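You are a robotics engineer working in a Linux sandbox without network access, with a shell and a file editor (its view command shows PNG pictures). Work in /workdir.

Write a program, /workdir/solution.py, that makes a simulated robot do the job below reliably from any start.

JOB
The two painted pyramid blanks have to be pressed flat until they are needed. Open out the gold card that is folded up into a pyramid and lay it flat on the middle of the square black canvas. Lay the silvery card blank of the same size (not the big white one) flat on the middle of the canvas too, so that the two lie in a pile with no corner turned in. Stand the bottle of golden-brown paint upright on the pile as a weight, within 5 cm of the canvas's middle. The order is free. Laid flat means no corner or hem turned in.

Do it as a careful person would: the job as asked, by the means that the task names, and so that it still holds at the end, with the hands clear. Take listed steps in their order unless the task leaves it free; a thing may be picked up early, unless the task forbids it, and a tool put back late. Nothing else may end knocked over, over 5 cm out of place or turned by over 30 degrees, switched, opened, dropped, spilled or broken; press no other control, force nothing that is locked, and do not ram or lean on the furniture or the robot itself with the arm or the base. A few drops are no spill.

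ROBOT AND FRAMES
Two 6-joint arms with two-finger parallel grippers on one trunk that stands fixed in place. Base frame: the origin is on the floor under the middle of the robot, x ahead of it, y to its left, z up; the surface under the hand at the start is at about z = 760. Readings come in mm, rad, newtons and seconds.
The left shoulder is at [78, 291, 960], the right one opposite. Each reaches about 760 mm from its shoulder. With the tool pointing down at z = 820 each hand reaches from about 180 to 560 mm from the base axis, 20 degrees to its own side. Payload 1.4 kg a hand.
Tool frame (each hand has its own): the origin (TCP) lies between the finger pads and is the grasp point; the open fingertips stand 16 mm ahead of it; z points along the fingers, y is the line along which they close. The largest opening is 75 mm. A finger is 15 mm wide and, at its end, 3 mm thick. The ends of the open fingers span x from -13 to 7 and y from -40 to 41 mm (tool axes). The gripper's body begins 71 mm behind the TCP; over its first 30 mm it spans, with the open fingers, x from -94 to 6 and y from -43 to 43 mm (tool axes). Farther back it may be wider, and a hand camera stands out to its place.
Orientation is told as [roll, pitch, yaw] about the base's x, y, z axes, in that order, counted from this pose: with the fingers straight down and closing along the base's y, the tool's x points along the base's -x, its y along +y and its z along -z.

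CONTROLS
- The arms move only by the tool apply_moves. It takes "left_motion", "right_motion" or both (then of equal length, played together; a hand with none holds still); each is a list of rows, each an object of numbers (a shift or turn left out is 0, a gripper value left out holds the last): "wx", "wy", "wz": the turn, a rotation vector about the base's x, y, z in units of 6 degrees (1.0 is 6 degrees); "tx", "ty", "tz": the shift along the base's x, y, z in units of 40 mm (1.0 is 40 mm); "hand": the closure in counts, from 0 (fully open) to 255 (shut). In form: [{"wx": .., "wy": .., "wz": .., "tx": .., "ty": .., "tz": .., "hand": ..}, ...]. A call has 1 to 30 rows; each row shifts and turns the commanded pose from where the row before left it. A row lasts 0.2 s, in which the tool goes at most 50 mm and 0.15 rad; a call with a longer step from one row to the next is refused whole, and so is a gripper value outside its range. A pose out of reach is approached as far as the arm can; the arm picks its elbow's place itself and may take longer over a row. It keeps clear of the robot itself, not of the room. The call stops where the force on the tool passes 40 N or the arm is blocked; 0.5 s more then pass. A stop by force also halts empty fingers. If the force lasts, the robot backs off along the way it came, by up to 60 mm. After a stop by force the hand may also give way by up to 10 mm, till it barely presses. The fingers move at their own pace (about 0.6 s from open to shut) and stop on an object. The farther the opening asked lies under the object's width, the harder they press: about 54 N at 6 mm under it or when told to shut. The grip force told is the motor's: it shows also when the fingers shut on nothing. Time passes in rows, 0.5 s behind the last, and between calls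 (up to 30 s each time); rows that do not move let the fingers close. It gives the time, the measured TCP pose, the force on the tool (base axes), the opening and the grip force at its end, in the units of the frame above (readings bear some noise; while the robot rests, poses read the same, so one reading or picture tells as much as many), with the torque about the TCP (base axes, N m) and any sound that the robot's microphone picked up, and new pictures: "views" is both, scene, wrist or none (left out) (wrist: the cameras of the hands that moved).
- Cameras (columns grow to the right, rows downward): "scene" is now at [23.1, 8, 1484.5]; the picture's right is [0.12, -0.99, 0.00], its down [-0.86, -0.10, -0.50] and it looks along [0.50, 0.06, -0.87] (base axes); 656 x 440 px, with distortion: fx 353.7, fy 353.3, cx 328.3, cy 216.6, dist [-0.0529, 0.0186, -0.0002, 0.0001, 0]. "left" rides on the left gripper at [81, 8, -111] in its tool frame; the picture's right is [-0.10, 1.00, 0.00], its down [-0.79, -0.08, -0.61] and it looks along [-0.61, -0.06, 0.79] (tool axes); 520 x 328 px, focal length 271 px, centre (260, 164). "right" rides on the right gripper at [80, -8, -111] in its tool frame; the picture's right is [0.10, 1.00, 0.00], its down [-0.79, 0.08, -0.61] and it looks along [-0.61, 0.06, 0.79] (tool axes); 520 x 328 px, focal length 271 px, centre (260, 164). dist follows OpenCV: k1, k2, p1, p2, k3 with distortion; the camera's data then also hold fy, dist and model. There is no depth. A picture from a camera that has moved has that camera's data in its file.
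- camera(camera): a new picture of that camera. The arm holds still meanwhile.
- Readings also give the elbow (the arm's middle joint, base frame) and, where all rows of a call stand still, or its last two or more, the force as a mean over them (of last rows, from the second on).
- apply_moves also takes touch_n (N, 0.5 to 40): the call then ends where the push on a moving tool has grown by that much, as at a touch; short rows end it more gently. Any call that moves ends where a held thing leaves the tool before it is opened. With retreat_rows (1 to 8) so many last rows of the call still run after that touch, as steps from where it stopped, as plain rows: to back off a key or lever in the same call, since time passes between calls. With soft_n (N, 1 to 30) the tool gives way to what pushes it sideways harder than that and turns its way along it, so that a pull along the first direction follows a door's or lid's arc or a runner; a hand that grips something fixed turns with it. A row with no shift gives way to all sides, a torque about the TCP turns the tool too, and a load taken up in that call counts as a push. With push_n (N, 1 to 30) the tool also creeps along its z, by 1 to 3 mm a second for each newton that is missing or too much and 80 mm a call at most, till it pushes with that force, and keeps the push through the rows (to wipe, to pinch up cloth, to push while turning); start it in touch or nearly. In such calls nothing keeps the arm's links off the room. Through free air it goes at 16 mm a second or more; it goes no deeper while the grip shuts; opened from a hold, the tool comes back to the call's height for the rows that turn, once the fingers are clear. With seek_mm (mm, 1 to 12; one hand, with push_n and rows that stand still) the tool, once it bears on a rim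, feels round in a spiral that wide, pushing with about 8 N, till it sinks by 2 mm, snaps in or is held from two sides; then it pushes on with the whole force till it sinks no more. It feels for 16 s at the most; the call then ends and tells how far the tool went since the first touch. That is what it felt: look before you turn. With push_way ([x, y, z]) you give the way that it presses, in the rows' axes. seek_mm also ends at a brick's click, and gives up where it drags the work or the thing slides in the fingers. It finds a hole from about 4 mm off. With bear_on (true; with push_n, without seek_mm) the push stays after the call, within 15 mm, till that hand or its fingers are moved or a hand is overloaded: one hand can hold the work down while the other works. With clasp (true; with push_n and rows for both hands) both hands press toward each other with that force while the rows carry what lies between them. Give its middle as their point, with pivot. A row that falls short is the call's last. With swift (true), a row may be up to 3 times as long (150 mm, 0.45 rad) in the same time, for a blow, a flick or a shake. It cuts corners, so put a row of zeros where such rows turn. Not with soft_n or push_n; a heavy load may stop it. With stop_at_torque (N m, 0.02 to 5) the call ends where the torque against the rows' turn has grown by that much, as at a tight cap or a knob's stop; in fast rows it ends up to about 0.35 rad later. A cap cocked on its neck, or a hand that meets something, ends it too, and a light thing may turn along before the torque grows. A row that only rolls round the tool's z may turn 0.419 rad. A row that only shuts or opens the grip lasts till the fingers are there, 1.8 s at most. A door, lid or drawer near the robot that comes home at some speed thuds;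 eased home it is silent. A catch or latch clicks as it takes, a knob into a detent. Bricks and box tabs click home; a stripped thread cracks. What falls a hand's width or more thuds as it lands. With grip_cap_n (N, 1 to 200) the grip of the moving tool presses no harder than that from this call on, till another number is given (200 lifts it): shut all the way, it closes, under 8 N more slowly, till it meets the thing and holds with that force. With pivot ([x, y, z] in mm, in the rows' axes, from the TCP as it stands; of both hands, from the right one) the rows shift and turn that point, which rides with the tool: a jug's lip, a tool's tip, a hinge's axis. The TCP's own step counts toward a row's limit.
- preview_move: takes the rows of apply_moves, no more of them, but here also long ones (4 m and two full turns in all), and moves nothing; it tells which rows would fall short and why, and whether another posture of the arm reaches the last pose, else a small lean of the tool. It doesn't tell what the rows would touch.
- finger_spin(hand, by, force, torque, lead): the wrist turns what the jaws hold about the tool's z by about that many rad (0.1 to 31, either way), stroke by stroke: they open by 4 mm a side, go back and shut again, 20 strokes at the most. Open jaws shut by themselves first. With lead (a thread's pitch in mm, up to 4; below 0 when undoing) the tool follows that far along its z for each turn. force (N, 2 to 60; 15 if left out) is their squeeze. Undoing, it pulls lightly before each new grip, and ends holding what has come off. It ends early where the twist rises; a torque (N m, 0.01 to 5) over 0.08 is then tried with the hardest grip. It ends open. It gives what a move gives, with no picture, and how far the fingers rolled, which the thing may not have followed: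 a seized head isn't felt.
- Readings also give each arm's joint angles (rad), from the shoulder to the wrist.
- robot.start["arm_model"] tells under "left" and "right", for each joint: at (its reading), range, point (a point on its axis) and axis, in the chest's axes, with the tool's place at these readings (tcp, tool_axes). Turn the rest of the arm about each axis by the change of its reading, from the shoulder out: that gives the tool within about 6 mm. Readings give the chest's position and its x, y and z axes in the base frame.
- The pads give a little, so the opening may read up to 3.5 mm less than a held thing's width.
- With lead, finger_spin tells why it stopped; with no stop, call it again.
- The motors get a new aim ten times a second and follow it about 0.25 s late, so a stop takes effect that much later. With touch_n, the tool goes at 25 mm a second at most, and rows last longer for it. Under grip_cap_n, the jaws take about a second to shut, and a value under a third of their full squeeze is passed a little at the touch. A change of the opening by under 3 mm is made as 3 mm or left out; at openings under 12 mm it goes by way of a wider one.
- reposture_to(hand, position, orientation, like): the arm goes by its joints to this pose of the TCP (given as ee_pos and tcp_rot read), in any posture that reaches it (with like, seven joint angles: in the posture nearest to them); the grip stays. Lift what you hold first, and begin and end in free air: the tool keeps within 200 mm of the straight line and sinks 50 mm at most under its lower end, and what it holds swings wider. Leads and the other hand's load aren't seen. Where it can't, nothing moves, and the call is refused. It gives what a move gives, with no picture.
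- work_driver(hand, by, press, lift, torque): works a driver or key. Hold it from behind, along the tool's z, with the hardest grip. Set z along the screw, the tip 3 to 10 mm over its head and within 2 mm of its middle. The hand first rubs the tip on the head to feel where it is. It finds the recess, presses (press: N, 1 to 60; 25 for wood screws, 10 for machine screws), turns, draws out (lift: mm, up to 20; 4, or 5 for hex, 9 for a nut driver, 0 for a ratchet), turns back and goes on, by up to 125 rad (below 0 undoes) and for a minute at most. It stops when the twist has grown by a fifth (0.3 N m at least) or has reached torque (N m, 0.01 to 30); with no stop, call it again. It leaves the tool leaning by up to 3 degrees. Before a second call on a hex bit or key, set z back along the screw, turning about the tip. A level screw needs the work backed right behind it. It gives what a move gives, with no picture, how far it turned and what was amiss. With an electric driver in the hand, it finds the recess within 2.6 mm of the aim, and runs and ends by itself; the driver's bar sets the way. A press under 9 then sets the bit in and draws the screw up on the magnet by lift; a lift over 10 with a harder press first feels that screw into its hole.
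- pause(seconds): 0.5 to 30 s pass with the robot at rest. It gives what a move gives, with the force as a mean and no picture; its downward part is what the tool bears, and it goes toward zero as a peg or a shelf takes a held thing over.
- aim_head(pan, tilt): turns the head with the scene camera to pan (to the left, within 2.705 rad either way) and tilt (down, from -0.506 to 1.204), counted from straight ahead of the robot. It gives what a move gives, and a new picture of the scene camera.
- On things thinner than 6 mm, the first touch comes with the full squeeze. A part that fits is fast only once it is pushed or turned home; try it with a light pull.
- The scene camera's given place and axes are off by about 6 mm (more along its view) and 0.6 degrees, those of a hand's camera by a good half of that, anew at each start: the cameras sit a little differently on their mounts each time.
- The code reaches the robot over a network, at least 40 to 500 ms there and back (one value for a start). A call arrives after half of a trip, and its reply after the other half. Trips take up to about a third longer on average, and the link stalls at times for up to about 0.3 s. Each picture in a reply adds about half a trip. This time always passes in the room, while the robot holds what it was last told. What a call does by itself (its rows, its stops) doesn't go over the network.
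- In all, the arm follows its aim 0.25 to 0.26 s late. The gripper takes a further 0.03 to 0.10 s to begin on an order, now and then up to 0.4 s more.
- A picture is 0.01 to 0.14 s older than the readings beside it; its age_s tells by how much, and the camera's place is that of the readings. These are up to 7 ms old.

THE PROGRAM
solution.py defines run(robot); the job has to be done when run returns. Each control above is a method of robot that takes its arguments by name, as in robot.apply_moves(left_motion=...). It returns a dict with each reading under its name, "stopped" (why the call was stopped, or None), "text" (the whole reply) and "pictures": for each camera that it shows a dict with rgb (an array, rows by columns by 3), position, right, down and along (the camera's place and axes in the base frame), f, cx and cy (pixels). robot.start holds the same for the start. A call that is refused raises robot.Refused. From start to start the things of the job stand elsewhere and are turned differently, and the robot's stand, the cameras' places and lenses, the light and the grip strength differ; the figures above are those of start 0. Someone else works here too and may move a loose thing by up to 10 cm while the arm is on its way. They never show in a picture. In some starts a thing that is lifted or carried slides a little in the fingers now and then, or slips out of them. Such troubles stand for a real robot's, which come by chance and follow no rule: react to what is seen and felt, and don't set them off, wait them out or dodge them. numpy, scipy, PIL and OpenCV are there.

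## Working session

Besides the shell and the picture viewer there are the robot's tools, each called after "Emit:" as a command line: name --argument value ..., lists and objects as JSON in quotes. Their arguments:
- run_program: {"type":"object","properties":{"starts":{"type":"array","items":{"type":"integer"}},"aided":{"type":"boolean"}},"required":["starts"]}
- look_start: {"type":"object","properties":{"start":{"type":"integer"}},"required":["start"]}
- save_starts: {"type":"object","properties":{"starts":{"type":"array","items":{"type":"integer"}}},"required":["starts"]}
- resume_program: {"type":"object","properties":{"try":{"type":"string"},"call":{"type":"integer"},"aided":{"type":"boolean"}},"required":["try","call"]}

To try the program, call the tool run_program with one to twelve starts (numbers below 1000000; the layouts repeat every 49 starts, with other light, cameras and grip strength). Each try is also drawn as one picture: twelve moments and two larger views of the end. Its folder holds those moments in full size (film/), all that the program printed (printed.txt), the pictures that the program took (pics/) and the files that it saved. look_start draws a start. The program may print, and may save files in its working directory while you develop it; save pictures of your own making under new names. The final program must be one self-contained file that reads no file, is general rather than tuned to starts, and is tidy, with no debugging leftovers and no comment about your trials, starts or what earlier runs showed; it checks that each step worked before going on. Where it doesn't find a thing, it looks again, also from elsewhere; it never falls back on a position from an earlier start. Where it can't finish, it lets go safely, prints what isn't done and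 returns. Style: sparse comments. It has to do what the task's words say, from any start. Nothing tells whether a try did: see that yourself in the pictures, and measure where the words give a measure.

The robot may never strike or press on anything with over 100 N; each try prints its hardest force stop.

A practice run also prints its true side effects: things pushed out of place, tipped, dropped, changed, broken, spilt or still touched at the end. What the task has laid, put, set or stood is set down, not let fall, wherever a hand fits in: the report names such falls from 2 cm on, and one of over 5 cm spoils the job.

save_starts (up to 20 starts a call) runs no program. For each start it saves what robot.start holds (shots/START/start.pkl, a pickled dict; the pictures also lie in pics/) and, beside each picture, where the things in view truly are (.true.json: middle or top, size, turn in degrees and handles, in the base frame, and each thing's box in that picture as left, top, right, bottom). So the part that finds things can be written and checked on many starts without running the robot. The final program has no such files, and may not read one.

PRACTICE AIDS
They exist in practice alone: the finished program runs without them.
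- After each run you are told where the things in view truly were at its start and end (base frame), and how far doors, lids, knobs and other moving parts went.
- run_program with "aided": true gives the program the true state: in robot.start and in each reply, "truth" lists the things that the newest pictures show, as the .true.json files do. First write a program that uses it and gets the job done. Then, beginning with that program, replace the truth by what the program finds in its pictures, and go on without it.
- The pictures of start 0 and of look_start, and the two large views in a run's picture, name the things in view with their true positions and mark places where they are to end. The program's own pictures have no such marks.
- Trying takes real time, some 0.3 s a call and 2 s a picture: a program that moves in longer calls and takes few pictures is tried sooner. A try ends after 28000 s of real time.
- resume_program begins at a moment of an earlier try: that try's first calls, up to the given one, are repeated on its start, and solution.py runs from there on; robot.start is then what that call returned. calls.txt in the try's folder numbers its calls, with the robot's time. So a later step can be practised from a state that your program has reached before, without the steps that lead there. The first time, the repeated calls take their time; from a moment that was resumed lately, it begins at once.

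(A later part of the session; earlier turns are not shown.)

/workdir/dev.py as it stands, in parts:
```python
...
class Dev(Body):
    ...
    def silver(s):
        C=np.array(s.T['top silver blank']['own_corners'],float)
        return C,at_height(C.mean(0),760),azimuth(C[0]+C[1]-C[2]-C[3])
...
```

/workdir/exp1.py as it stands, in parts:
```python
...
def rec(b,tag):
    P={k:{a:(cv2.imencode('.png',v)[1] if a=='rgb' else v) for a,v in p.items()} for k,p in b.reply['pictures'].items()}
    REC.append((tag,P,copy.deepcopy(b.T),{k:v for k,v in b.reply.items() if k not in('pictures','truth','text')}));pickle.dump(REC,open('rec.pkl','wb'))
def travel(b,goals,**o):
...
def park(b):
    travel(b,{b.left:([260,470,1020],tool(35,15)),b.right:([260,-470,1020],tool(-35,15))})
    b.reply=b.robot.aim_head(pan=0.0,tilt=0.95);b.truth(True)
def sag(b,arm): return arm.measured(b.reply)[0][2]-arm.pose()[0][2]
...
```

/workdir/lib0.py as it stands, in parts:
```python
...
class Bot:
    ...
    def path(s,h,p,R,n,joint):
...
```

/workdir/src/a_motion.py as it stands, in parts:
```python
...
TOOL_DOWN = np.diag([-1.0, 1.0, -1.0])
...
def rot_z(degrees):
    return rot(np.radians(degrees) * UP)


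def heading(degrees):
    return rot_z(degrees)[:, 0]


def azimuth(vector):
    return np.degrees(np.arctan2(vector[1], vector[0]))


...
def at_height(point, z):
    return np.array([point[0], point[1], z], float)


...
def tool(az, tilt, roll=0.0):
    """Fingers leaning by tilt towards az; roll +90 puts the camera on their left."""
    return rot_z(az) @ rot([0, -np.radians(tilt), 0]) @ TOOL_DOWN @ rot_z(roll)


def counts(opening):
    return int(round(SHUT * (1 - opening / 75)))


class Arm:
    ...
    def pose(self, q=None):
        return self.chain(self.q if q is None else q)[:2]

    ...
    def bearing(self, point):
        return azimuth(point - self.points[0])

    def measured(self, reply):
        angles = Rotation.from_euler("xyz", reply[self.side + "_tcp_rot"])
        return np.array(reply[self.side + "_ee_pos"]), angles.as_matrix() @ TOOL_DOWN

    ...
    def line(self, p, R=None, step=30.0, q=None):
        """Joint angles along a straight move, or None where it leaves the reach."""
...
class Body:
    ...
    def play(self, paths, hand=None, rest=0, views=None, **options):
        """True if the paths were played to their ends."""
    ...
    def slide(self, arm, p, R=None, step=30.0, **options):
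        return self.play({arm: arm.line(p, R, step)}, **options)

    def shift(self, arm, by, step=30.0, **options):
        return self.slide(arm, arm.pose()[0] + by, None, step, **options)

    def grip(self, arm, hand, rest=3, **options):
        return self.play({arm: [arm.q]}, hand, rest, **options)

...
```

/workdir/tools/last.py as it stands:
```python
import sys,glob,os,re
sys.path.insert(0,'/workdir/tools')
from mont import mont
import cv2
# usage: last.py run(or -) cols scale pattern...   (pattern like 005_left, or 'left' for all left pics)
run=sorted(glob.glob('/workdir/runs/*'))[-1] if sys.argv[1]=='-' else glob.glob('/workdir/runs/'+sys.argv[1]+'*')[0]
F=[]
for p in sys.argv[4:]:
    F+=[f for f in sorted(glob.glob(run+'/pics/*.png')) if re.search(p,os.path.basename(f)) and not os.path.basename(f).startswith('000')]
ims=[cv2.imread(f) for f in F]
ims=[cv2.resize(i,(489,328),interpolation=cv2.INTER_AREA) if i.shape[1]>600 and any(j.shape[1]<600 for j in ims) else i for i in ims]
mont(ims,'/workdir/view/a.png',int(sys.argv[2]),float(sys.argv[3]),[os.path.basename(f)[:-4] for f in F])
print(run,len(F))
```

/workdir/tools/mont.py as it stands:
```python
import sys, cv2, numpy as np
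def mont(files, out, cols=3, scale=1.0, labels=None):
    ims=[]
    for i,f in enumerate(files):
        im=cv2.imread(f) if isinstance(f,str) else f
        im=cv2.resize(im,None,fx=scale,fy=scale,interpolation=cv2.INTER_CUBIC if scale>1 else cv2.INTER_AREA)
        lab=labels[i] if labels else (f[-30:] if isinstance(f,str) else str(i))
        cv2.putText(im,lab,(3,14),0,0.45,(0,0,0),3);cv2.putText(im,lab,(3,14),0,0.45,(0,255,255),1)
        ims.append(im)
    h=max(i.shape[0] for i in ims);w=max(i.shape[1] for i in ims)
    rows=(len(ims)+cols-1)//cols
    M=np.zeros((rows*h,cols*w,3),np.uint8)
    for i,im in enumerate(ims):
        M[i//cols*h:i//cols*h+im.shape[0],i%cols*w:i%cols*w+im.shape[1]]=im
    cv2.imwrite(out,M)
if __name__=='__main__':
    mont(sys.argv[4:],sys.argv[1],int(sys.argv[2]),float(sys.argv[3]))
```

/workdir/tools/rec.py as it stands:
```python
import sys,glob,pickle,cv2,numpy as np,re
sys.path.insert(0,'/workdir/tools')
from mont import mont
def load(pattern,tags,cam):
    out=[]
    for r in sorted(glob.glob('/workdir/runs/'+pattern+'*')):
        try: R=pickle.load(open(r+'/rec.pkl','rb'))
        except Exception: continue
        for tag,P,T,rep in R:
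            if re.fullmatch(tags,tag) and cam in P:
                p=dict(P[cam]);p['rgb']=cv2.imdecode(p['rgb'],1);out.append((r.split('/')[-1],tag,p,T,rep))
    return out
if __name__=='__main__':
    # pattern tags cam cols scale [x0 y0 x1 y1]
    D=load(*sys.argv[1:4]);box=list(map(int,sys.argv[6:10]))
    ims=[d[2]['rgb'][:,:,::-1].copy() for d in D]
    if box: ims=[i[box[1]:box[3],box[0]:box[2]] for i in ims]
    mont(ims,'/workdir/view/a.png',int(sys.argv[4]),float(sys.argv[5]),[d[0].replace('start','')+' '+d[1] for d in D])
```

View /workdir/view/a.png

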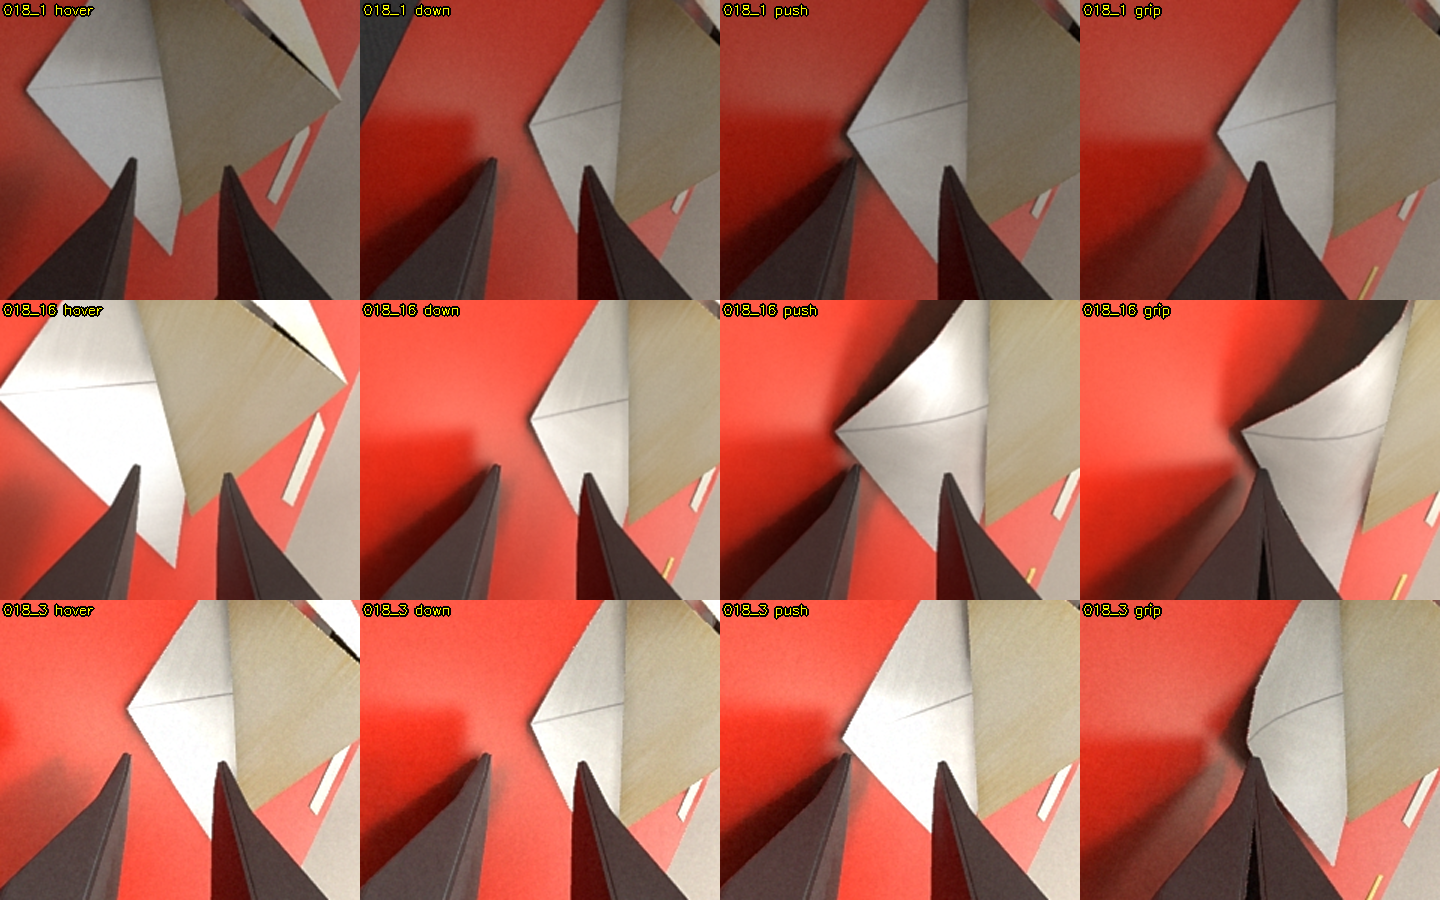

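```bash
cd /workdir
cat > src/b_view.py <<'E'
from a_motion import *


class View:
    """A picture with its camera."""

    def __init__(self, picture, shift=(0, 0, 0)):
        self.rgb = picture["rgb"].astype(np.float32)
        self.origin = np.array(picture["position"], float) + shift
        self.axes = np.array([picture["right"], picture["down"], picture["along"]], float)
        self.focal = np.array([picture["f"], picture.get("fy", picture["f"])])
        self.centre = np.array([picture["cx"], picture["cy"]]) - 0.5
        self.k1, self.k2 = picture.get("dist", (0, 0))[:2]

    def bulge(self, xy):
        r2 = np.minimum((xy ** 2).sum(-1, keepdims=True), 2)
        return 1 + r2 * (self.k1 + r2 * self.k2)

    def project(self, points):
        local = (points - self.origin) @ self.axes.T
        xy = local[..., :2] / np.maximum(local[..., 2:], 1)
        return xy * self.bulge(xy) * self.focal + self.centre

    def ray(self, pixels):
        seen = xy = (np.asarray(pixels, float) - self.centre) / self.focal
        for _ in range(5):
            xy = seen / self.bulge(xy)
        return xy @ self.axes[:2] + self.axes[2]

    def hit(self, pixels, z):
        ray = self.ray(pixels)
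        return self.origin + ray * (z - self.origin[2]) / ray[..., 2:]

    def channel(self, weights, blur=0.7):
        return cv2.GaussianBlur(self.rgb @ np.float32(weights), (0, 0), blur)


RED, GREEN, BLUE = np.eye(3)


def sample(image, pixels):
    flat = np.float32(pixels).reshape(-1, 2)
    padded = np.resize(flat, (-(-len(flat) // 1024), 1024, 2))
    values = cv2.remap(image, padded, None, cv2.INTER_LINEAR, borderMode=cv2.BORDER_REPLICATE)
    return values.reshape(-1, *image.shape[2:])[:len(flat)].reshape(pixels.shape[:-1] + image.shape[2:])


def grid(*axes):
    return np.stack(np.meshgrid(*axes, indexing="ij"), -1).reshape(-1, len(axes))


def find_corner(view, corner, diagonal):
    """Pixel of a light card's square corner near where it is expected, or None."""
    light = view.channel(GREEN)
    pixel = view.project(corner)
    edges = [view.project(corner + 50 * heading(diagonal + turn)) - pixel for turn in (45, -45)]
    angles = [np.arctan2(e[1], e[0]) for e in edges]
    inward = np.sign(np.sin(angles[1] - angles[0]))
    steps = np.linspace(4, 44, 11)[:, None]
    for reach, pitch, gap, fan in ((75, 2.5, 2.5, 13), (3, 0.5, 1.2, 41)):
        spots = pixel + grid(*[np.arange(-reach, reach + pitch, pitch)] * 2)
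        scores = []
        for angle, side in zip(angles, (inward, -inward)):
            turned = angle + np.linspace(-0.3, 0.3, fan)
            along = np.stack([np.cos(turned), np.sin(turned)], -1)[:, None]
            across = side * gap * along[..., ::-1] * [-1, 1]
            points = spots[:, None, None] + steps * along
            step = sample(light, points + across) - sample(light, points - across)
            scores.append(np.tanh(step / 70).mean(-1).max(-1))
        best = np.argmax(scores[0] + scores[1])
        pixel = spots[best]
    return pixel if min(scores[0][best], scores[1][best]) > 0.2 else None


def find_fingertip(view, tip, knuckle):
    """Pixel of the dark fingertip near where it is expected, or None."""
    red = view.channel(RED)
    (u, v), root = np.round(view.project(tip)).astype(int), np.round(view.project(knuckle)).astype(int)
    left, top = u - 40, v - 22
    window = red[top:root[1] + 10, left:u + 30]
    dark, ground = np.percentile(window[-20:], 15), np.percentile(window[:10], 20)
    if ground < dark + 50:
        return None
    _, labels = cv2.connectedComponents(np.uint8(window < 0.6 * dark + 0.4 * ground))
    finger = np.bincount(labels[-20:].ravel(), minlength=2)[1:].argmax() + 1
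    rows, columns = np.nonzero(labels == finger)
    if len(rows) < 100:
        return None
    pixel = np.array([left + columns[rows <= rows.min() + 3].mean(), top + rows.min()])
    return pixel if np.linalg.norm(pixel - (u, v)) < 20 else None
E
cat > /tmp/t.py <<'E'
import sys;sys.path.insert(0,'/workdir');sys.path.insert(0,'/workdir/tools')
from dev import *
from b_view import *
from rec import load,mont
import time
ims=[]
for r,tag,p,T,rep in load('018','hover|down','right'):
    v=View(p);P=np.array(rep['right_ee_pos']);R=Rotation.from_euler('xyz',rep['right_tcp_rot']).as_matrix()@TOOL_DOWN
    C=np.array(T['top silver blank']['own_corners']);t=time.time()
    px=find_corner(v,C[3]+[0,0,8],azimuth(C[1]-C[3]));dt=time.time()-t
    s=-np.sign(R[2,1]);tip=P+R@[5,s*16.5,16];ft=find_fingertip(v,tip,P+R@[3,s*18,-8])
    print(r,tag,px,v.project(C[3]).round(),ft,v.project(tip).round(),round(dt,2),s)
    im=cv2.resize(p['rgb'][:,:,::-1],None,fx=3,fy=3,interpolation=cv2.INTER_CUBIC)
    for q,c in((px,(255,0,0)),(ft,(0,255,0))):
        if q is not None: cv2.circle(im,tuple(np.int32(q*3+1)),4,c,1)
    ims.append(im[150:500,400:900])
mont(ims,'/workdir/view/a.png',3,1)
E
python3 /tmp/t.py
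```

```text
018_start1 hover [156.53668483  79.7950028 ] [217. 100.] [227.63157895 125.        ] [230. 128.] 0.07 -1.0
018_start1 down [252.09834114 103.52374652] [232. 111.] [225.64516129 125.        ] [230. 127.] 0.07 -1.0
018_start16 hover [223.97436361 167.35413391] [215. 103.] [229.95 130.  ] [229. 130.] 0.05 -1.0
018_start16 down [252.96485702  99.51094859] [226. 115.] [227.575 130.   ] [229. 129.] 0.06 -1.0
018_start3 hover [223.61501414  92.42927384] [211. 100.] [223.5 122. ] [230. 127.] 0.05 -1.0
018_start3 down [253.05730095 102.13653388] [240. 114.] [222.03703704 122.        ] [229. 128.] 0.06 -1.0
```

View /workdir/view/a.png

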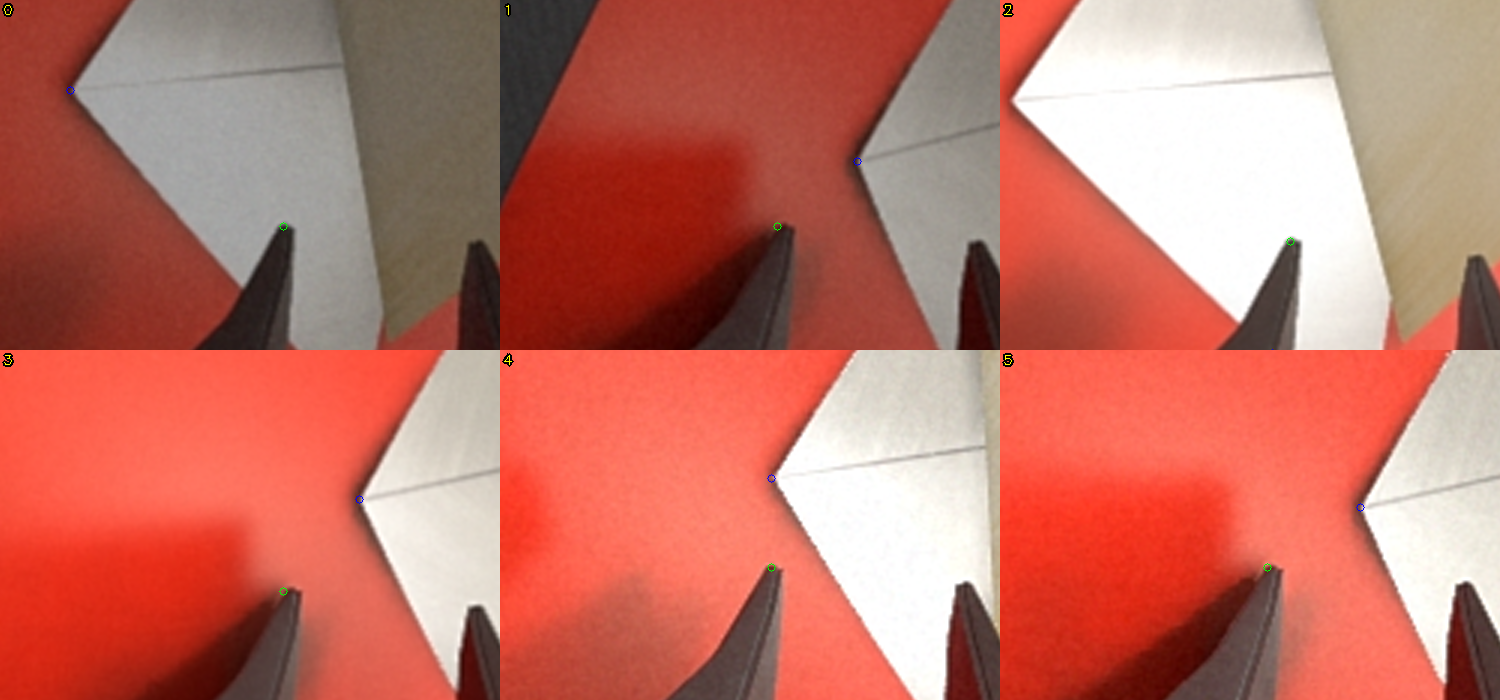

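```bash
cd /workdir && python3 - <<'E'
import sys;sys.path.insert(0,'/workdir/tools')
from rec import *
for r,tag,p,T,rep in load('018','hover|down','right'):
    print(r,tag,p['age_s'],rep['t'],p['position'].round(),rep['right_ee_pos'],rep['right_tcp_rot'],rep['right_joint angles'],rep['right_opening'])
E
cat runs/018_start16/calls.txt | sed -n 9,16p;cat runs/018_start3/calls.txt | sed -n 9,16p; python3 tools/last.py 018_start16 3 0.9 'right'
```

```text
018_start1 hover 0.039 22.8 [440.  41. 873.] [564.7, 37.0, 816.9] [0.974, 0.005, -0.909] [0.475, 0.911, 0.0, 1.637, -0.37, 1.412, 1.47] 30.0
018_start1 down 0.026 26.4 [443.  44. 847.] [570.8, 41.2, 796.6] [1.028, -0.005, -0.913] [0.476, 0.993, 0.0, 1.627, -0.499, 1.419, 1.471] 30.0
018_start16 hover 0.043 21.6 [436.  45. 873.] [560.8, 37.0, 816.8] [0.97, -0.002, -0.928] [0.485, 0.895, 0.0, 1.665, -0.384, 1.442, 1.48] 30.0
018_start16 down 0.047 25.1 [440.  47. 848.] [567.8, 40.9, 798.2] [1.031, -0.009, -0.93] [0.485, 0.979, 0.0, 1.655, -0.518, 1.442, 1.482] 30.0
018_start3 hover 0.054 21.7 [453. -19. 875.] [578.2, -19.8, 820.2] [0.986, 0.002, -0.889] [0.347, 0.878, 0.0, 1.695, -0.391, 1.292, 1.382] 29.9
018_start3 down 0.052 25.4 [455. -21. 846.] [580.4, -19.4, 793.1] [1.012, 0.009, -0.876] [0.34, 0.969, 0.0, 1.681, -0.489, 1.267, 1.382] 29.9
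9 17.9 s apply_moves
10 19.3 s apply_moves
11 20.3 s apply_moves
12 21.6 s apply_moves
13 22.6 s apply_moves
14 24.1 s apply_moves
15 25.1 s apply_moves
16 28.3 s apply_moves
9 17.5 s apply_moves
10 19.3 s apply_moves
11 20.4 s apply_moves
12 21.7 s apply_moves
13 22.8 s apply_moves
14 24.2 s apply_moves
15 25.4 s apply_moves
16 28.7 s apply_moves
/workdir/runs/018_start16 6
```

View /workdir/view/a.png

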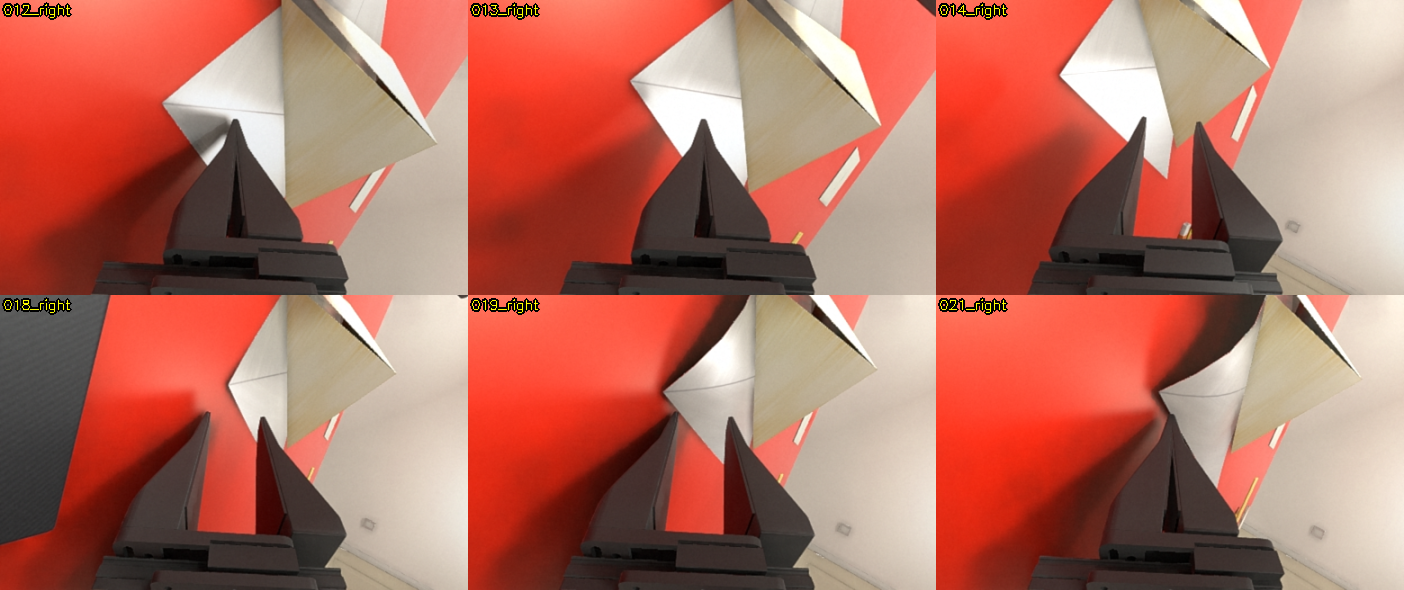

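```bash
cd /workdir && cat > /tmp/t.py <<'E'
import sys;sys.path.insert(0,'/workdir');sys.path.insert(0,'/workdir/tools')
from dev import *
from b_view import *
from rec import load,mont
ims=[]
for r,tag,p,T,rep in load('018','hover|down','right'):
    v=View(p);im=p['rgb'][:,:,::-1].copy()
    for n,c in(('top silver blank',(255,0,0)),('folded gold pyramid',(0,255,0))):
        C=np.array(T[n]['own_corners']);cv2.polylines(im,[np.int32(v.project(C))],True,c,1)
    ims.append(im)
mont(ims,'/workdir/view/a.png',2,1)
E
python3 /tmp/t.py
```

```text
(no output)
```

View /workdir/view/a.png

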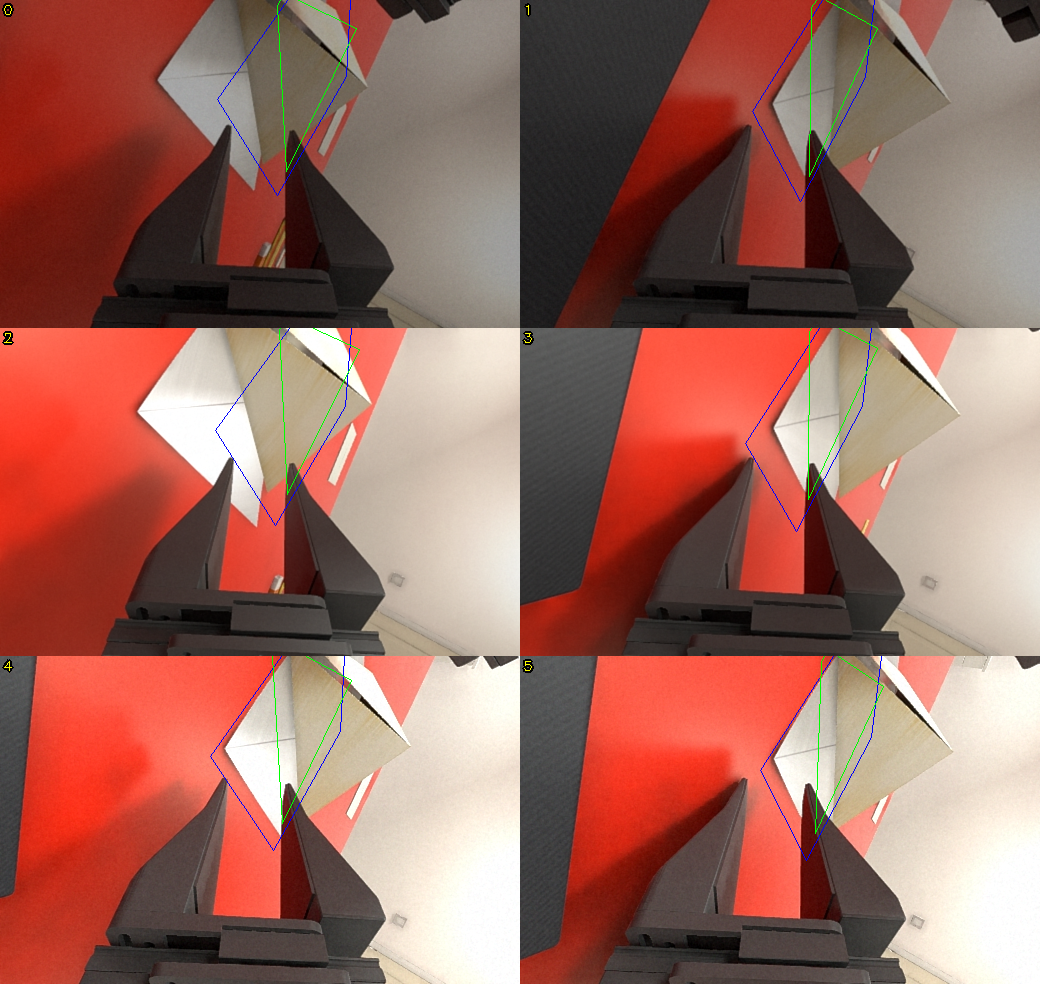

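```bash
cd /workdir
cat > solution.py <<'E'
import sys
sys.path.insert(0,'/workdir')
from exp1 import *
from b_view import *
def touch(b,arm,p,depth,**o):
    for above in (14,6,-2,-10,-18):
        b.slide(arm,p+above*UP,step=8);held=sag(b,arm)+2
        if held>4.5: break
    print('touch',arm.side,'surface at',round(held+above,1))
    b.slide(arm,p+(held+above-depth)*UP,step=4,**o)
    return held+above
def run(robot):
    b=Dev(robot,verbose=False);L,Rt=b.left,b.right
    park(b);rec(b,'survey')
    C,m,a=b.silver()
    pin=m+rot_z(a)@[-75,62,0];R=tool(L.bearing(pin)-15,42,70);pl=pin-16*R[:,2]
    travel(b,{L:(pl+40*UP,R)},hand=255)
    touch(b,L,pl,6,views='wrist')
    first=True;w=40
    for tilt in (57,47,37):
        C,m,a=b.silver();az=Rt.bearing(C[3]);d=heading(az);n=heading(az+90)
        Rs=tool(az,tilt,90);T=np.array([5,-np.sign(Rs[2,1])*(w/2+1.5),16]);c=at_height(C[3],762);p=c-22*d+4*n-Rs@T
        if first: travel(b,{Rt:(p+35*UP,Rs)},hand=counts(w),rest=2,views='wrist')
        else: b.shift(Rt,30*UP);b.slide(Rt,p+35*UP,Rs,rest=2,views='wrist')
        rec(b,'hover')
        if first:
            v=View(b.reply['pictures']['right']);P,R=Rt.measured(b.reply);tip=P+R@T
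            px=find_fingertip(v,tip,P+R@(T+[-2,0,-24]));ray=v.ray(px);ray/=np.linalg.norm(ray)
            cal=R.T@(tip-v.origin-ray*((tip-v.origin)@ray));print('cal',cal.round(1))
        first=False
        def aim():
            P,R=Rt.measured(b.reply);v=View(b.reply['pictures']['right'],R@cal);tip=P+R@T
            px=find_corner(v,tip+12*d,a+45);r=v.hit(px,tip[2]+2)-tip
            return r@d,r@n
        touch(b,Rt,p,1.5,views='wrist',rest=1)
        for want in (-4,-8,0,-12,4):
            for gap in (12,5):
                al,la=aim();b.shift(Rt,(al-gap)*d+(la-want)*n,step=4,views='wrist',rest=1)
            al,la=aim();rec(b,'near');z0=b.silver()[0][3];e0=Rt.measured(b.reply)[0]-Rt.pose()[0]
            ok=b.shift(Rt,(al+12)*d,step=3,views='wrist',rest=1);rec(b,'push')
            e=Rt.measured(b.reply)[0]-Rt.pose()[0];c1=b.silver()[0][3]
            print(f'tilt {tilt} want {want} along {al:.1f} lat {la:.1f} z0 {z0[2]-760} -> z {c1[2]-760} moved {(c1-z0)@d:.0f} drift {(e-e0)@n:.1f} errz {e[2]:.0f}',"OK" if c1[2]>767 else '--')
            if not ok: return
            b.shift(Rt,-36*d,step=8,views='wrist',rest=1)
E
```

```text
(no output)
```

Emit:
run_program --starts '[21,9,26]' --aided true

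```text
start 21: the program crashed; ended at 151 s after 69 calls; force stops 0; side effects: silver blank is still touched; picture: runs/019_start21/film.png
truly, at the start (base frame, mm): folded gold pyramid middle [726.0, 192.0, 792.0], its own corners [[603.0, 200.0, 767.0], [603.0, 191.0, 767.0], [789.0, 82.0, 762.0], [795.0, 298.0, 762.0]], 73% lying open; middle of the canvas top [352.0, -2.0, 775.0], turned -176.0 degrees; top silver blank middle [672.0, 189.0, 764.0], its own corners [[774.0, 51.0, 764.0], [828.0, 260.0, 761.0], [615.0, 313.0, 767.0], [558.0, 109.0, 766.0]], 100% lying open; gold paint bottle middle [734.0, -167.0, 807.0], turned 137.0 degrees; black canvas panel middle [352.0, -2.0, 768.0], turned -176.0 degrees; dial middle [290.0, -420.0, 808.0], turned to 0.0 degrees (shut 0.0, open 355.0); kitchen timer middle [290.0, -420.0, 777.0], turned 100.0 degrees
truly, at the end (base frame, mm): folded gold pyramid middle [726.0, 192.0, 792.0], its own corners [[603.0, 200.0, 767.0], [603.0, 191.0, 767.0], [789.0, 82.0, 762.0], [795.0, 298.0, 762.0]], 73% lying open; middle of the canvas top [352.0, -2.0, 775.0], turned -176.0 degrees; top silver blank middle [690.0, 206.0, 761.0], its own corners [[801.0, 76.0, 761.0], [841.0, 288.0, 761.0], [625.0, 326.0, 761.0], [581.0, 118.0, 764.0]], 100% lying open; gold paint bottle middle [734.0, -167.0, 807.0], turned 137.0 degrees; big white pyramid blank middle [564.0, 486.0, 761.0], its own corners [[426.0, 644.0, 762.0], [361.0, 384.0, 761.0], [656.0, 336.0, 764.0], [698.0, 595.0, 765.0]], 100% lying open; black canvas panel middle [352.0, -2.0, 768.0], turned -176.0 degrees; gold paint cap middle [734.0, -167.0, 849.0], turned 137.0 degrees; dish of gold paint middle [590.0, -330.0, 774.0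], turned 90.0 degrees; eraser middle [970.0, -100.0, 766.0], turned 90.0 degrees
truly, parts that move: dial turns from 0 (shut) to 355 (open) degrees: 0 at the start, 0 to 0 on the way, 0 at the end
touch left surface at 2.8
cal [-0.5 -1.9 -0.4]
touch right surface at 1.0
tilt 57 want -4 along 5.3 lat -1.9 z0 4.0 -> z 11.0 moved 1 drift -1.3 errz 0 OK
tilt 57 want -8 along 5.8 lat -8.6 z0 4.0 -> z 11.0 moved 0 drift 0.4 errz 0 OK
tilt 57 want 0 along 4.3 lat 0.5 z0 4.0 -> z 9.0 moved 0 drift 0.6 errz 0 OK
tilt 57 want -12 along 5.6 lat -12.2 z0 4.0 -> z 1.0 moved 3 drift 0.8 errz 0 --
tilt 57 want 4 along 5.0 lat 4.2 z0 4.0 -> z 3.0 moved 8 drift -1.5 errz 0 --
touch right surface at 1.6
tilt 47 want -4 along 3.9 lat -3.5 z0 4.0 -> z 12.0 moved 2 drift 1.7 errz 1 OK
tilt 47 want -8 along 4.5 lat -8.4 z0 4.0 -> z 1.0 moved 1 drift 0.5 errz 1 --
tilt 47 want 0 along 5.5 lat 0.6 z0 4.0 -> z 2.0 moved 9 drift -1.6 errz 0 --
tilt 47 want -12 along 3.9 lat -11.2 z0 4.0 -> z 1.0 moved 0 drift 0.1 errz 2 --
tilt 47 want 4 along 6.0 lat 5.6 z0 4.0 -> z 2.0 moved 4 drift 0.1 errz 0 --
touch right surface at 1.5
Traceback (most recent call last):
  File "solution.py", line 40, in run
    ok=b.shift(Rt,(al+12)*d,step=3,views='wrist',rest=1);rec(b,'push')
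  File "/workdir/src/a_motion.py", line 189, in shift
    return self.slide(arm, arm.pose()[0] + by, None, step, **options)
           ~~~~~~~~~~^^^^^^^^^^^^^^^^^^^^^^^^^^^^^^^^^^^^^^^^^^^^^^^^
  File "/workdir/src/a_motion.py", line 186, in slide
    return self.play({arm: arm.line(p, R, step)}, **options)
           ~~~~~~~~~^^^^^^^^^^^^^^^^^^^^^^^^^^^^^^^^^^^^^^^^
  File "/workdir/dev.py", line 22, in play
    ok=Body.play(s,paths,hand,rest,views,**o)
  File "/workdir/src/a_motion.py", line 167, in play
    raise Trouble("a pose is out of reach")
a_motion.Trouble: a pose is out of reach

start 9: the program ran to its end; ended at 164 s after 85 calls; force stops 0; side effects: none; picture: runs/019_start9/film.png
truly, at the start (base frame, mm): folded gold pyramid middle [726.0, 92.0, 792.0], its own corners [[603.0, 100.0, 767.0], [603.0, 91.0, 767.0], [789.0, -18.0, 762.0], [795.0, 198.0, 762.0]], 73% lying open; middle of the canvas top [362.0, -93.0, 775.0], turned -147.0 degrees; top silver blank middle [672.0, 89.0, 764.0], its own corners [[774.0, -49.0, 764.0], [828.0, 160.0, 761.0], [615.0, 214.0, 767.0], [558.0, 9.0, 766.0]], 100% lying open; gold paint bottle middle [681.0, -335.0, 807.0], turned -103.0 degrees; black canvas panel middle [362.0, -93.0, 768.0], turned -147.0 degrees; dial middle [290.0, -520.0, 808.0], turned to 0.0 degrees (shut 0.0, open 355.0); kitchen timer middle [290.0, -520.0, 777.0], turned 100.0 degrees
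truly, at the end (base frame, mm): folded gold pyramid middle [690.0, 66.0, 788.0], its own corners [[565.0, 85.0, 763.0], [563.0, 57.0, 763.0], [753.0, -44.0, 760.0], [762.0, 171.0, 761.0]], 77% lying open; middle of the canvas top [362.0, -93.0, 775.0], turned -147.0 degrees; top silver blank middle [639.0, 63.0, 761.0], its own corners [[738.0, -76.0, 761.0], [796.0, 132.0, 760.0], [584.0, 189.0, 763.0], [523.0, -15.0, 763.0]], 100% lying open; gold paint bottle middle [681.0, -335.0, 807.0], turned -103.0 degrees; black canvas panel middle [362.0, -93.0, 768.0], turned -147.0 degrees; big white pyramid blank middle [564.0, 386.0, 761.0], its own corners [[425.0, 544.0, 762.0], [361.0, 284.0, 761.0], [656.0, 236.0, 764.0], [698.0, 495.0, 765.0]], 100% lying open; gold paint cap middle [681.0, -335.0, 849.0], turned -103.0 degrees; dish of silver paint middle [690.0, -430.0, 774.0], turned 90.0 degrees
truly, parts that move: dial turns from 0 (shut) to 355 (open) degrees: 0 at the start, 0 to 0 on the way, 0 at the end
touch left surface at 26.2
cal [-1.6 -0.8 -1. ]
touch right surface at 3.0
tilt 57 want -4 along 4.6 lat -4.1 z0 4.0 -> z 1.0 moved 3 drift 0.1 errz -0 --
tilt 57 want -8 along 6.5 lat -6.6 z0 4.0 -> z 1.0 moved 4 drift 0.3 errz -0 --
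tilt 57 want 0 along 5.5 lat 3.6 z0 3.0 -> z 2.0 moved 2 drift 0.6 errz -0 --
tilt 57 want -12 along 2.7 lat -10.4 z0 3.0 -> z 3.0 moved 1 drift -0.2 errz 1 --
tilt 57 want 4 along 5.0 lat 4.9 z0 3.0 -> z 3.0 moved 0 drift -1.9 errz 0 --
touch right surface at -0.3
tilt 47 want -4 along 4.4 lat -4.7 z0 3.0 -> z 12.0 moved 5 drift -0.3 errz 1 OK
tilt 47 want -8 along 5.2 lat -6.9 z0 3.0 -> z 14.0 moved 3 drift 0.9 errz 1 OK
tilt 47 want 0 along 5.9 lat 1.6 z0 3.0 -> z 3.0 moved 14 drift -0.5 errz 1 --
tilt 47 want -12 along 6.7 lat -12.9 z0 3.0 -> z 13.0 moved 5 drift -0.4 errz 2 OK
tilt 47 want 4 along 5.8 lat 5.6 z0 3.0 -> z 2.0 moved 2 drift -1.3 errz 2 --
touch right surface at -0.3
tilt 37 want -4 along 3.1 lat -4.8 z0 3.0 -> z 2.0 moved 0 drift 0.5 errz 3 --
tilt 37 want -8 along -0.1 lat -4.8 z0 3.0 -> z 1.0 moved 3 drift -0.6 errz 2 --
tilt 37 want 0 along 3.9 lat 0.9 z0 3.0 -> z 2.0 moved 0 drift 1.1 errz 3 --
tilt 37 want -12 along 5.1 lat -13.4 z0 3.0 -> z 1.0 moved 0 drift 1.0 errz 2 --
tilt 37 want 4 along 4.9 lat 5.1 z0 3.0 -> z 2.0 moved 0 drift -1.7 errz 3 --

start 26: the program crashed; ended at 149 s after 75 calls; force stops 0; side effects: silver blank is still touched; picture: runs/019_start26/film.png
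truly, at the start (base frame, mm): folded gold pyramid middle [726.0, 192.0, 792.0], its own corners [[603.0, 200.0, 767.0], [603.0, 191.0, 767.0], [789.0, 82.0, 762.0], [795.0, 298.0, 762.0]], 73% lying open; middle of the canvas top [339.0, -18.0, 775.0], turned -7.0 degrees; top silver blank middle [672.0, 189.0, 764.0], its own corners [[774.0, 51.0, 764.0], [828.0, 260.0, 761.0], [615.0, 314.0, 767.0], [558.0, 109.0, 766.0]], 100% lying open; gold paint bottle middle [591.0, -220.0, 807.0], turned 99.0 degrees; black canvas panel middle [339.0, -18.0, 768.0], turned -7.0 degrees; dial middle [290.0, -420.0, 808.0], turned to 0.0 degrees (shut 0.0, open 355.0); gold paint cap middle [591.0, -220.0, 849.0], turned 99.0 degrees; kitchen timer middle [290.0, -420.0, 777.0], turned 100.0 degrees; brush rinsing jar middle [450.0, -450.0, 807.0], turned 90.0 degrees
truly, at the end (base frame, mm): folded gold pyramid middle [734.0, 203.0, 788.0], its own corners [[610.0, 205.0, 761.0], [610.0, 190.0, 763.0], [804.0, 97.0, 760.0], [797.0, 313.0, 760.0]], 77% lying open; middle of the canvas top [339.0, -18.0, 775.0], turned -7.0 degrees; top silver blank middle [684.0, 196.0, 761.0], its own corners [[790.0, 62.0, 761.0], [837.0, 273.0, 760.0], [622.0, 318.0, 761.0], [572.0, 111.0, 763.0]], 100% lying open; gold paint bottle middle [591.0, -220.0, 807.0], turned 99.0 degrees; big white pyramid blank middle [564.0, 486.0, 761.0], its own corners [[425.0, 644.0, 762.0], [361.0, 384.0, 761.0], [656.0, 336.0, 764.0], [698.0, 595.0, 765.0]], 100% lying open; black canvas panel middle [339.0, -18.0, 768.0], turned -7.0 degrees; gold paint cap middle [591.0, -220.0, 849.0], turned 99.0 degrees; dish of gold paint middle [590.0, -330.0, 774.0], turned 90.0 degrees; eraser middle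 [970.0, -100.0, 766.0], turned 90.0 degrees
truly, parts that move: dial turns from 0 (shut) to 355 (open) degrees: 0 at the start, 0 to 0 on the way, 0 at the end
touch left surface at -3.8
cal [ 2.6 -3.5  1.3]
touch right surface at 9.8
tilt 57 want -4 along 7.0 lat -0.9 z0 3.0 -> z 13.0 moved 1 drift -0.6 errz 1 OK
tilt 57 want -8 along 3.8 lat -7.7 z0 3.0 -> z 11.0 moved 1 drift -0.7 errz 1 OK
tilt 57 want 0 along 4.2 lat 0.7 z0 3.0 -> z 12.0 moved 1 drift 1.1 errz 1 OK
tilt 57 want -12 along 3.5 lat -11.0 z0 3.0 -> z 13.0 moved 1 drift -0.5 errz 1 OK
tilt 57 want 4 along 4.2 lat 5.4 z0 3.0 -> z 10.0 moved 2 drift 0.4 errz 1 OK
touch right surface at 8.4
tilt 47 want -4 along 4.9 lat -2.9 z0 3.0 -> z 15.0 moved 1 drift -0.1 errz 1 OK
tilt 47 want -8 along 4.9 lat -8.6 z0 3.0 -> z 16.0 moved 1 drift -0.3 errz 1 OK
tilt 47 want 0 along 5.0 lat 0.9 z0 3.0 -> z 15.0 moved 1 drift -0.6 errz 1 OK
tilt 47 want -12 along 4.7 lat -12.3 z0 3.0 -> z 15.0 moved 1 drift 0.4 errz 1 OK
tilt 47 want 4 along 3.6 lat 6.1 z0 3.0 -> z 2.0 moved 7 drift -0.9 errz 0 --
touch right surface at 7.1
tilt 37 want -4 along 4.3 lat -4.8 z0 3.0 -> z 15.0 moved 3 drift -0.9 errz 1 OK
tilt 37 want -8 along 6.1 lat -7.4 z0 3.0 -> z 12.0 moved 4 drift 0.6 errz 2 OK
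Traceback (most recent call last):
  File "solution.py", line 40, in run
    ok=b.shift(Rt,(al+12)*d,step=3,views='wrist',rest=1);rec(b,'push')
  File "/workdir/src/a_motion.py", line 189, in shift
    return self.slide(arm, arm.pose()[0] + by, None, step, **options)
           ~~~~~~~~~~^^^^^^^^^^^^^^^^^^^^^^^^^^^^^^^^^^^^^^^^^^^^^^^^
  File "/workdir/src/a_motion.py", line 186, in slide
    return self.play({arm: arm.line(p, R, step)}, **options)
           ~~~~~~~~~^^^^^^^^^^^^^^^^^^^^^^^^^^^^^^^^^^^^^^^^
  File "/workdir/dev.py", line 22, in play
    ok=Body.play(s,paths,hand,rest,views,**o)
  File "/workdir/src/a_motion.py", line 167, in play
    raise Trouble("a pose is out of reach")
a_motion.Trouble: a pose is out of reach
```

```bash
cd /workdir
cat > solution.py <<'E'
import sys
sys.path.insert(0,'/workdir')
from exp1 import *
def run(robot):
    b=Dev(robot,verbose=False);L,Rt=b.left,b.right
    park(b)
    C,m,a=b.silver()
    pin=m+rot_z(a)@[-75,62,0];R=tool(L.bearing(pin)-15,42,70);pl=pin-16*R[:,2]
    az=Rt.bearing(C[3]);Rs=tool(az,55,90);pr=at_height(C[3],761)-28*heading(az)-Rs@[5,-21,16]
    travel(b,{L:(pl+40*UP,R),Rt:(pr+40*UP,Rs)},hand=255)
    b.grip(Rt,counts(40));o={L:'',Rt:''}
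    for above in (30,24,18,12,6,0,-6,-12,-18,-12,-6,0,6,12):
        b.play({L:L.line(pl+above*UP,step=6),Rt:Rt.line(pr+above*UP,step=6)})
        for arm,p in((L,pl),(Rt,pr)): o[arm]+=f"{above}:{arm.measured(b.reply)[0][2]-p[2]:.1f}/{b.reply[arm.side+'_contact_force'][2]:.0f} "
    print('L',o[L]);print('R',o[Rt])
E
```

```text
(no output)
```

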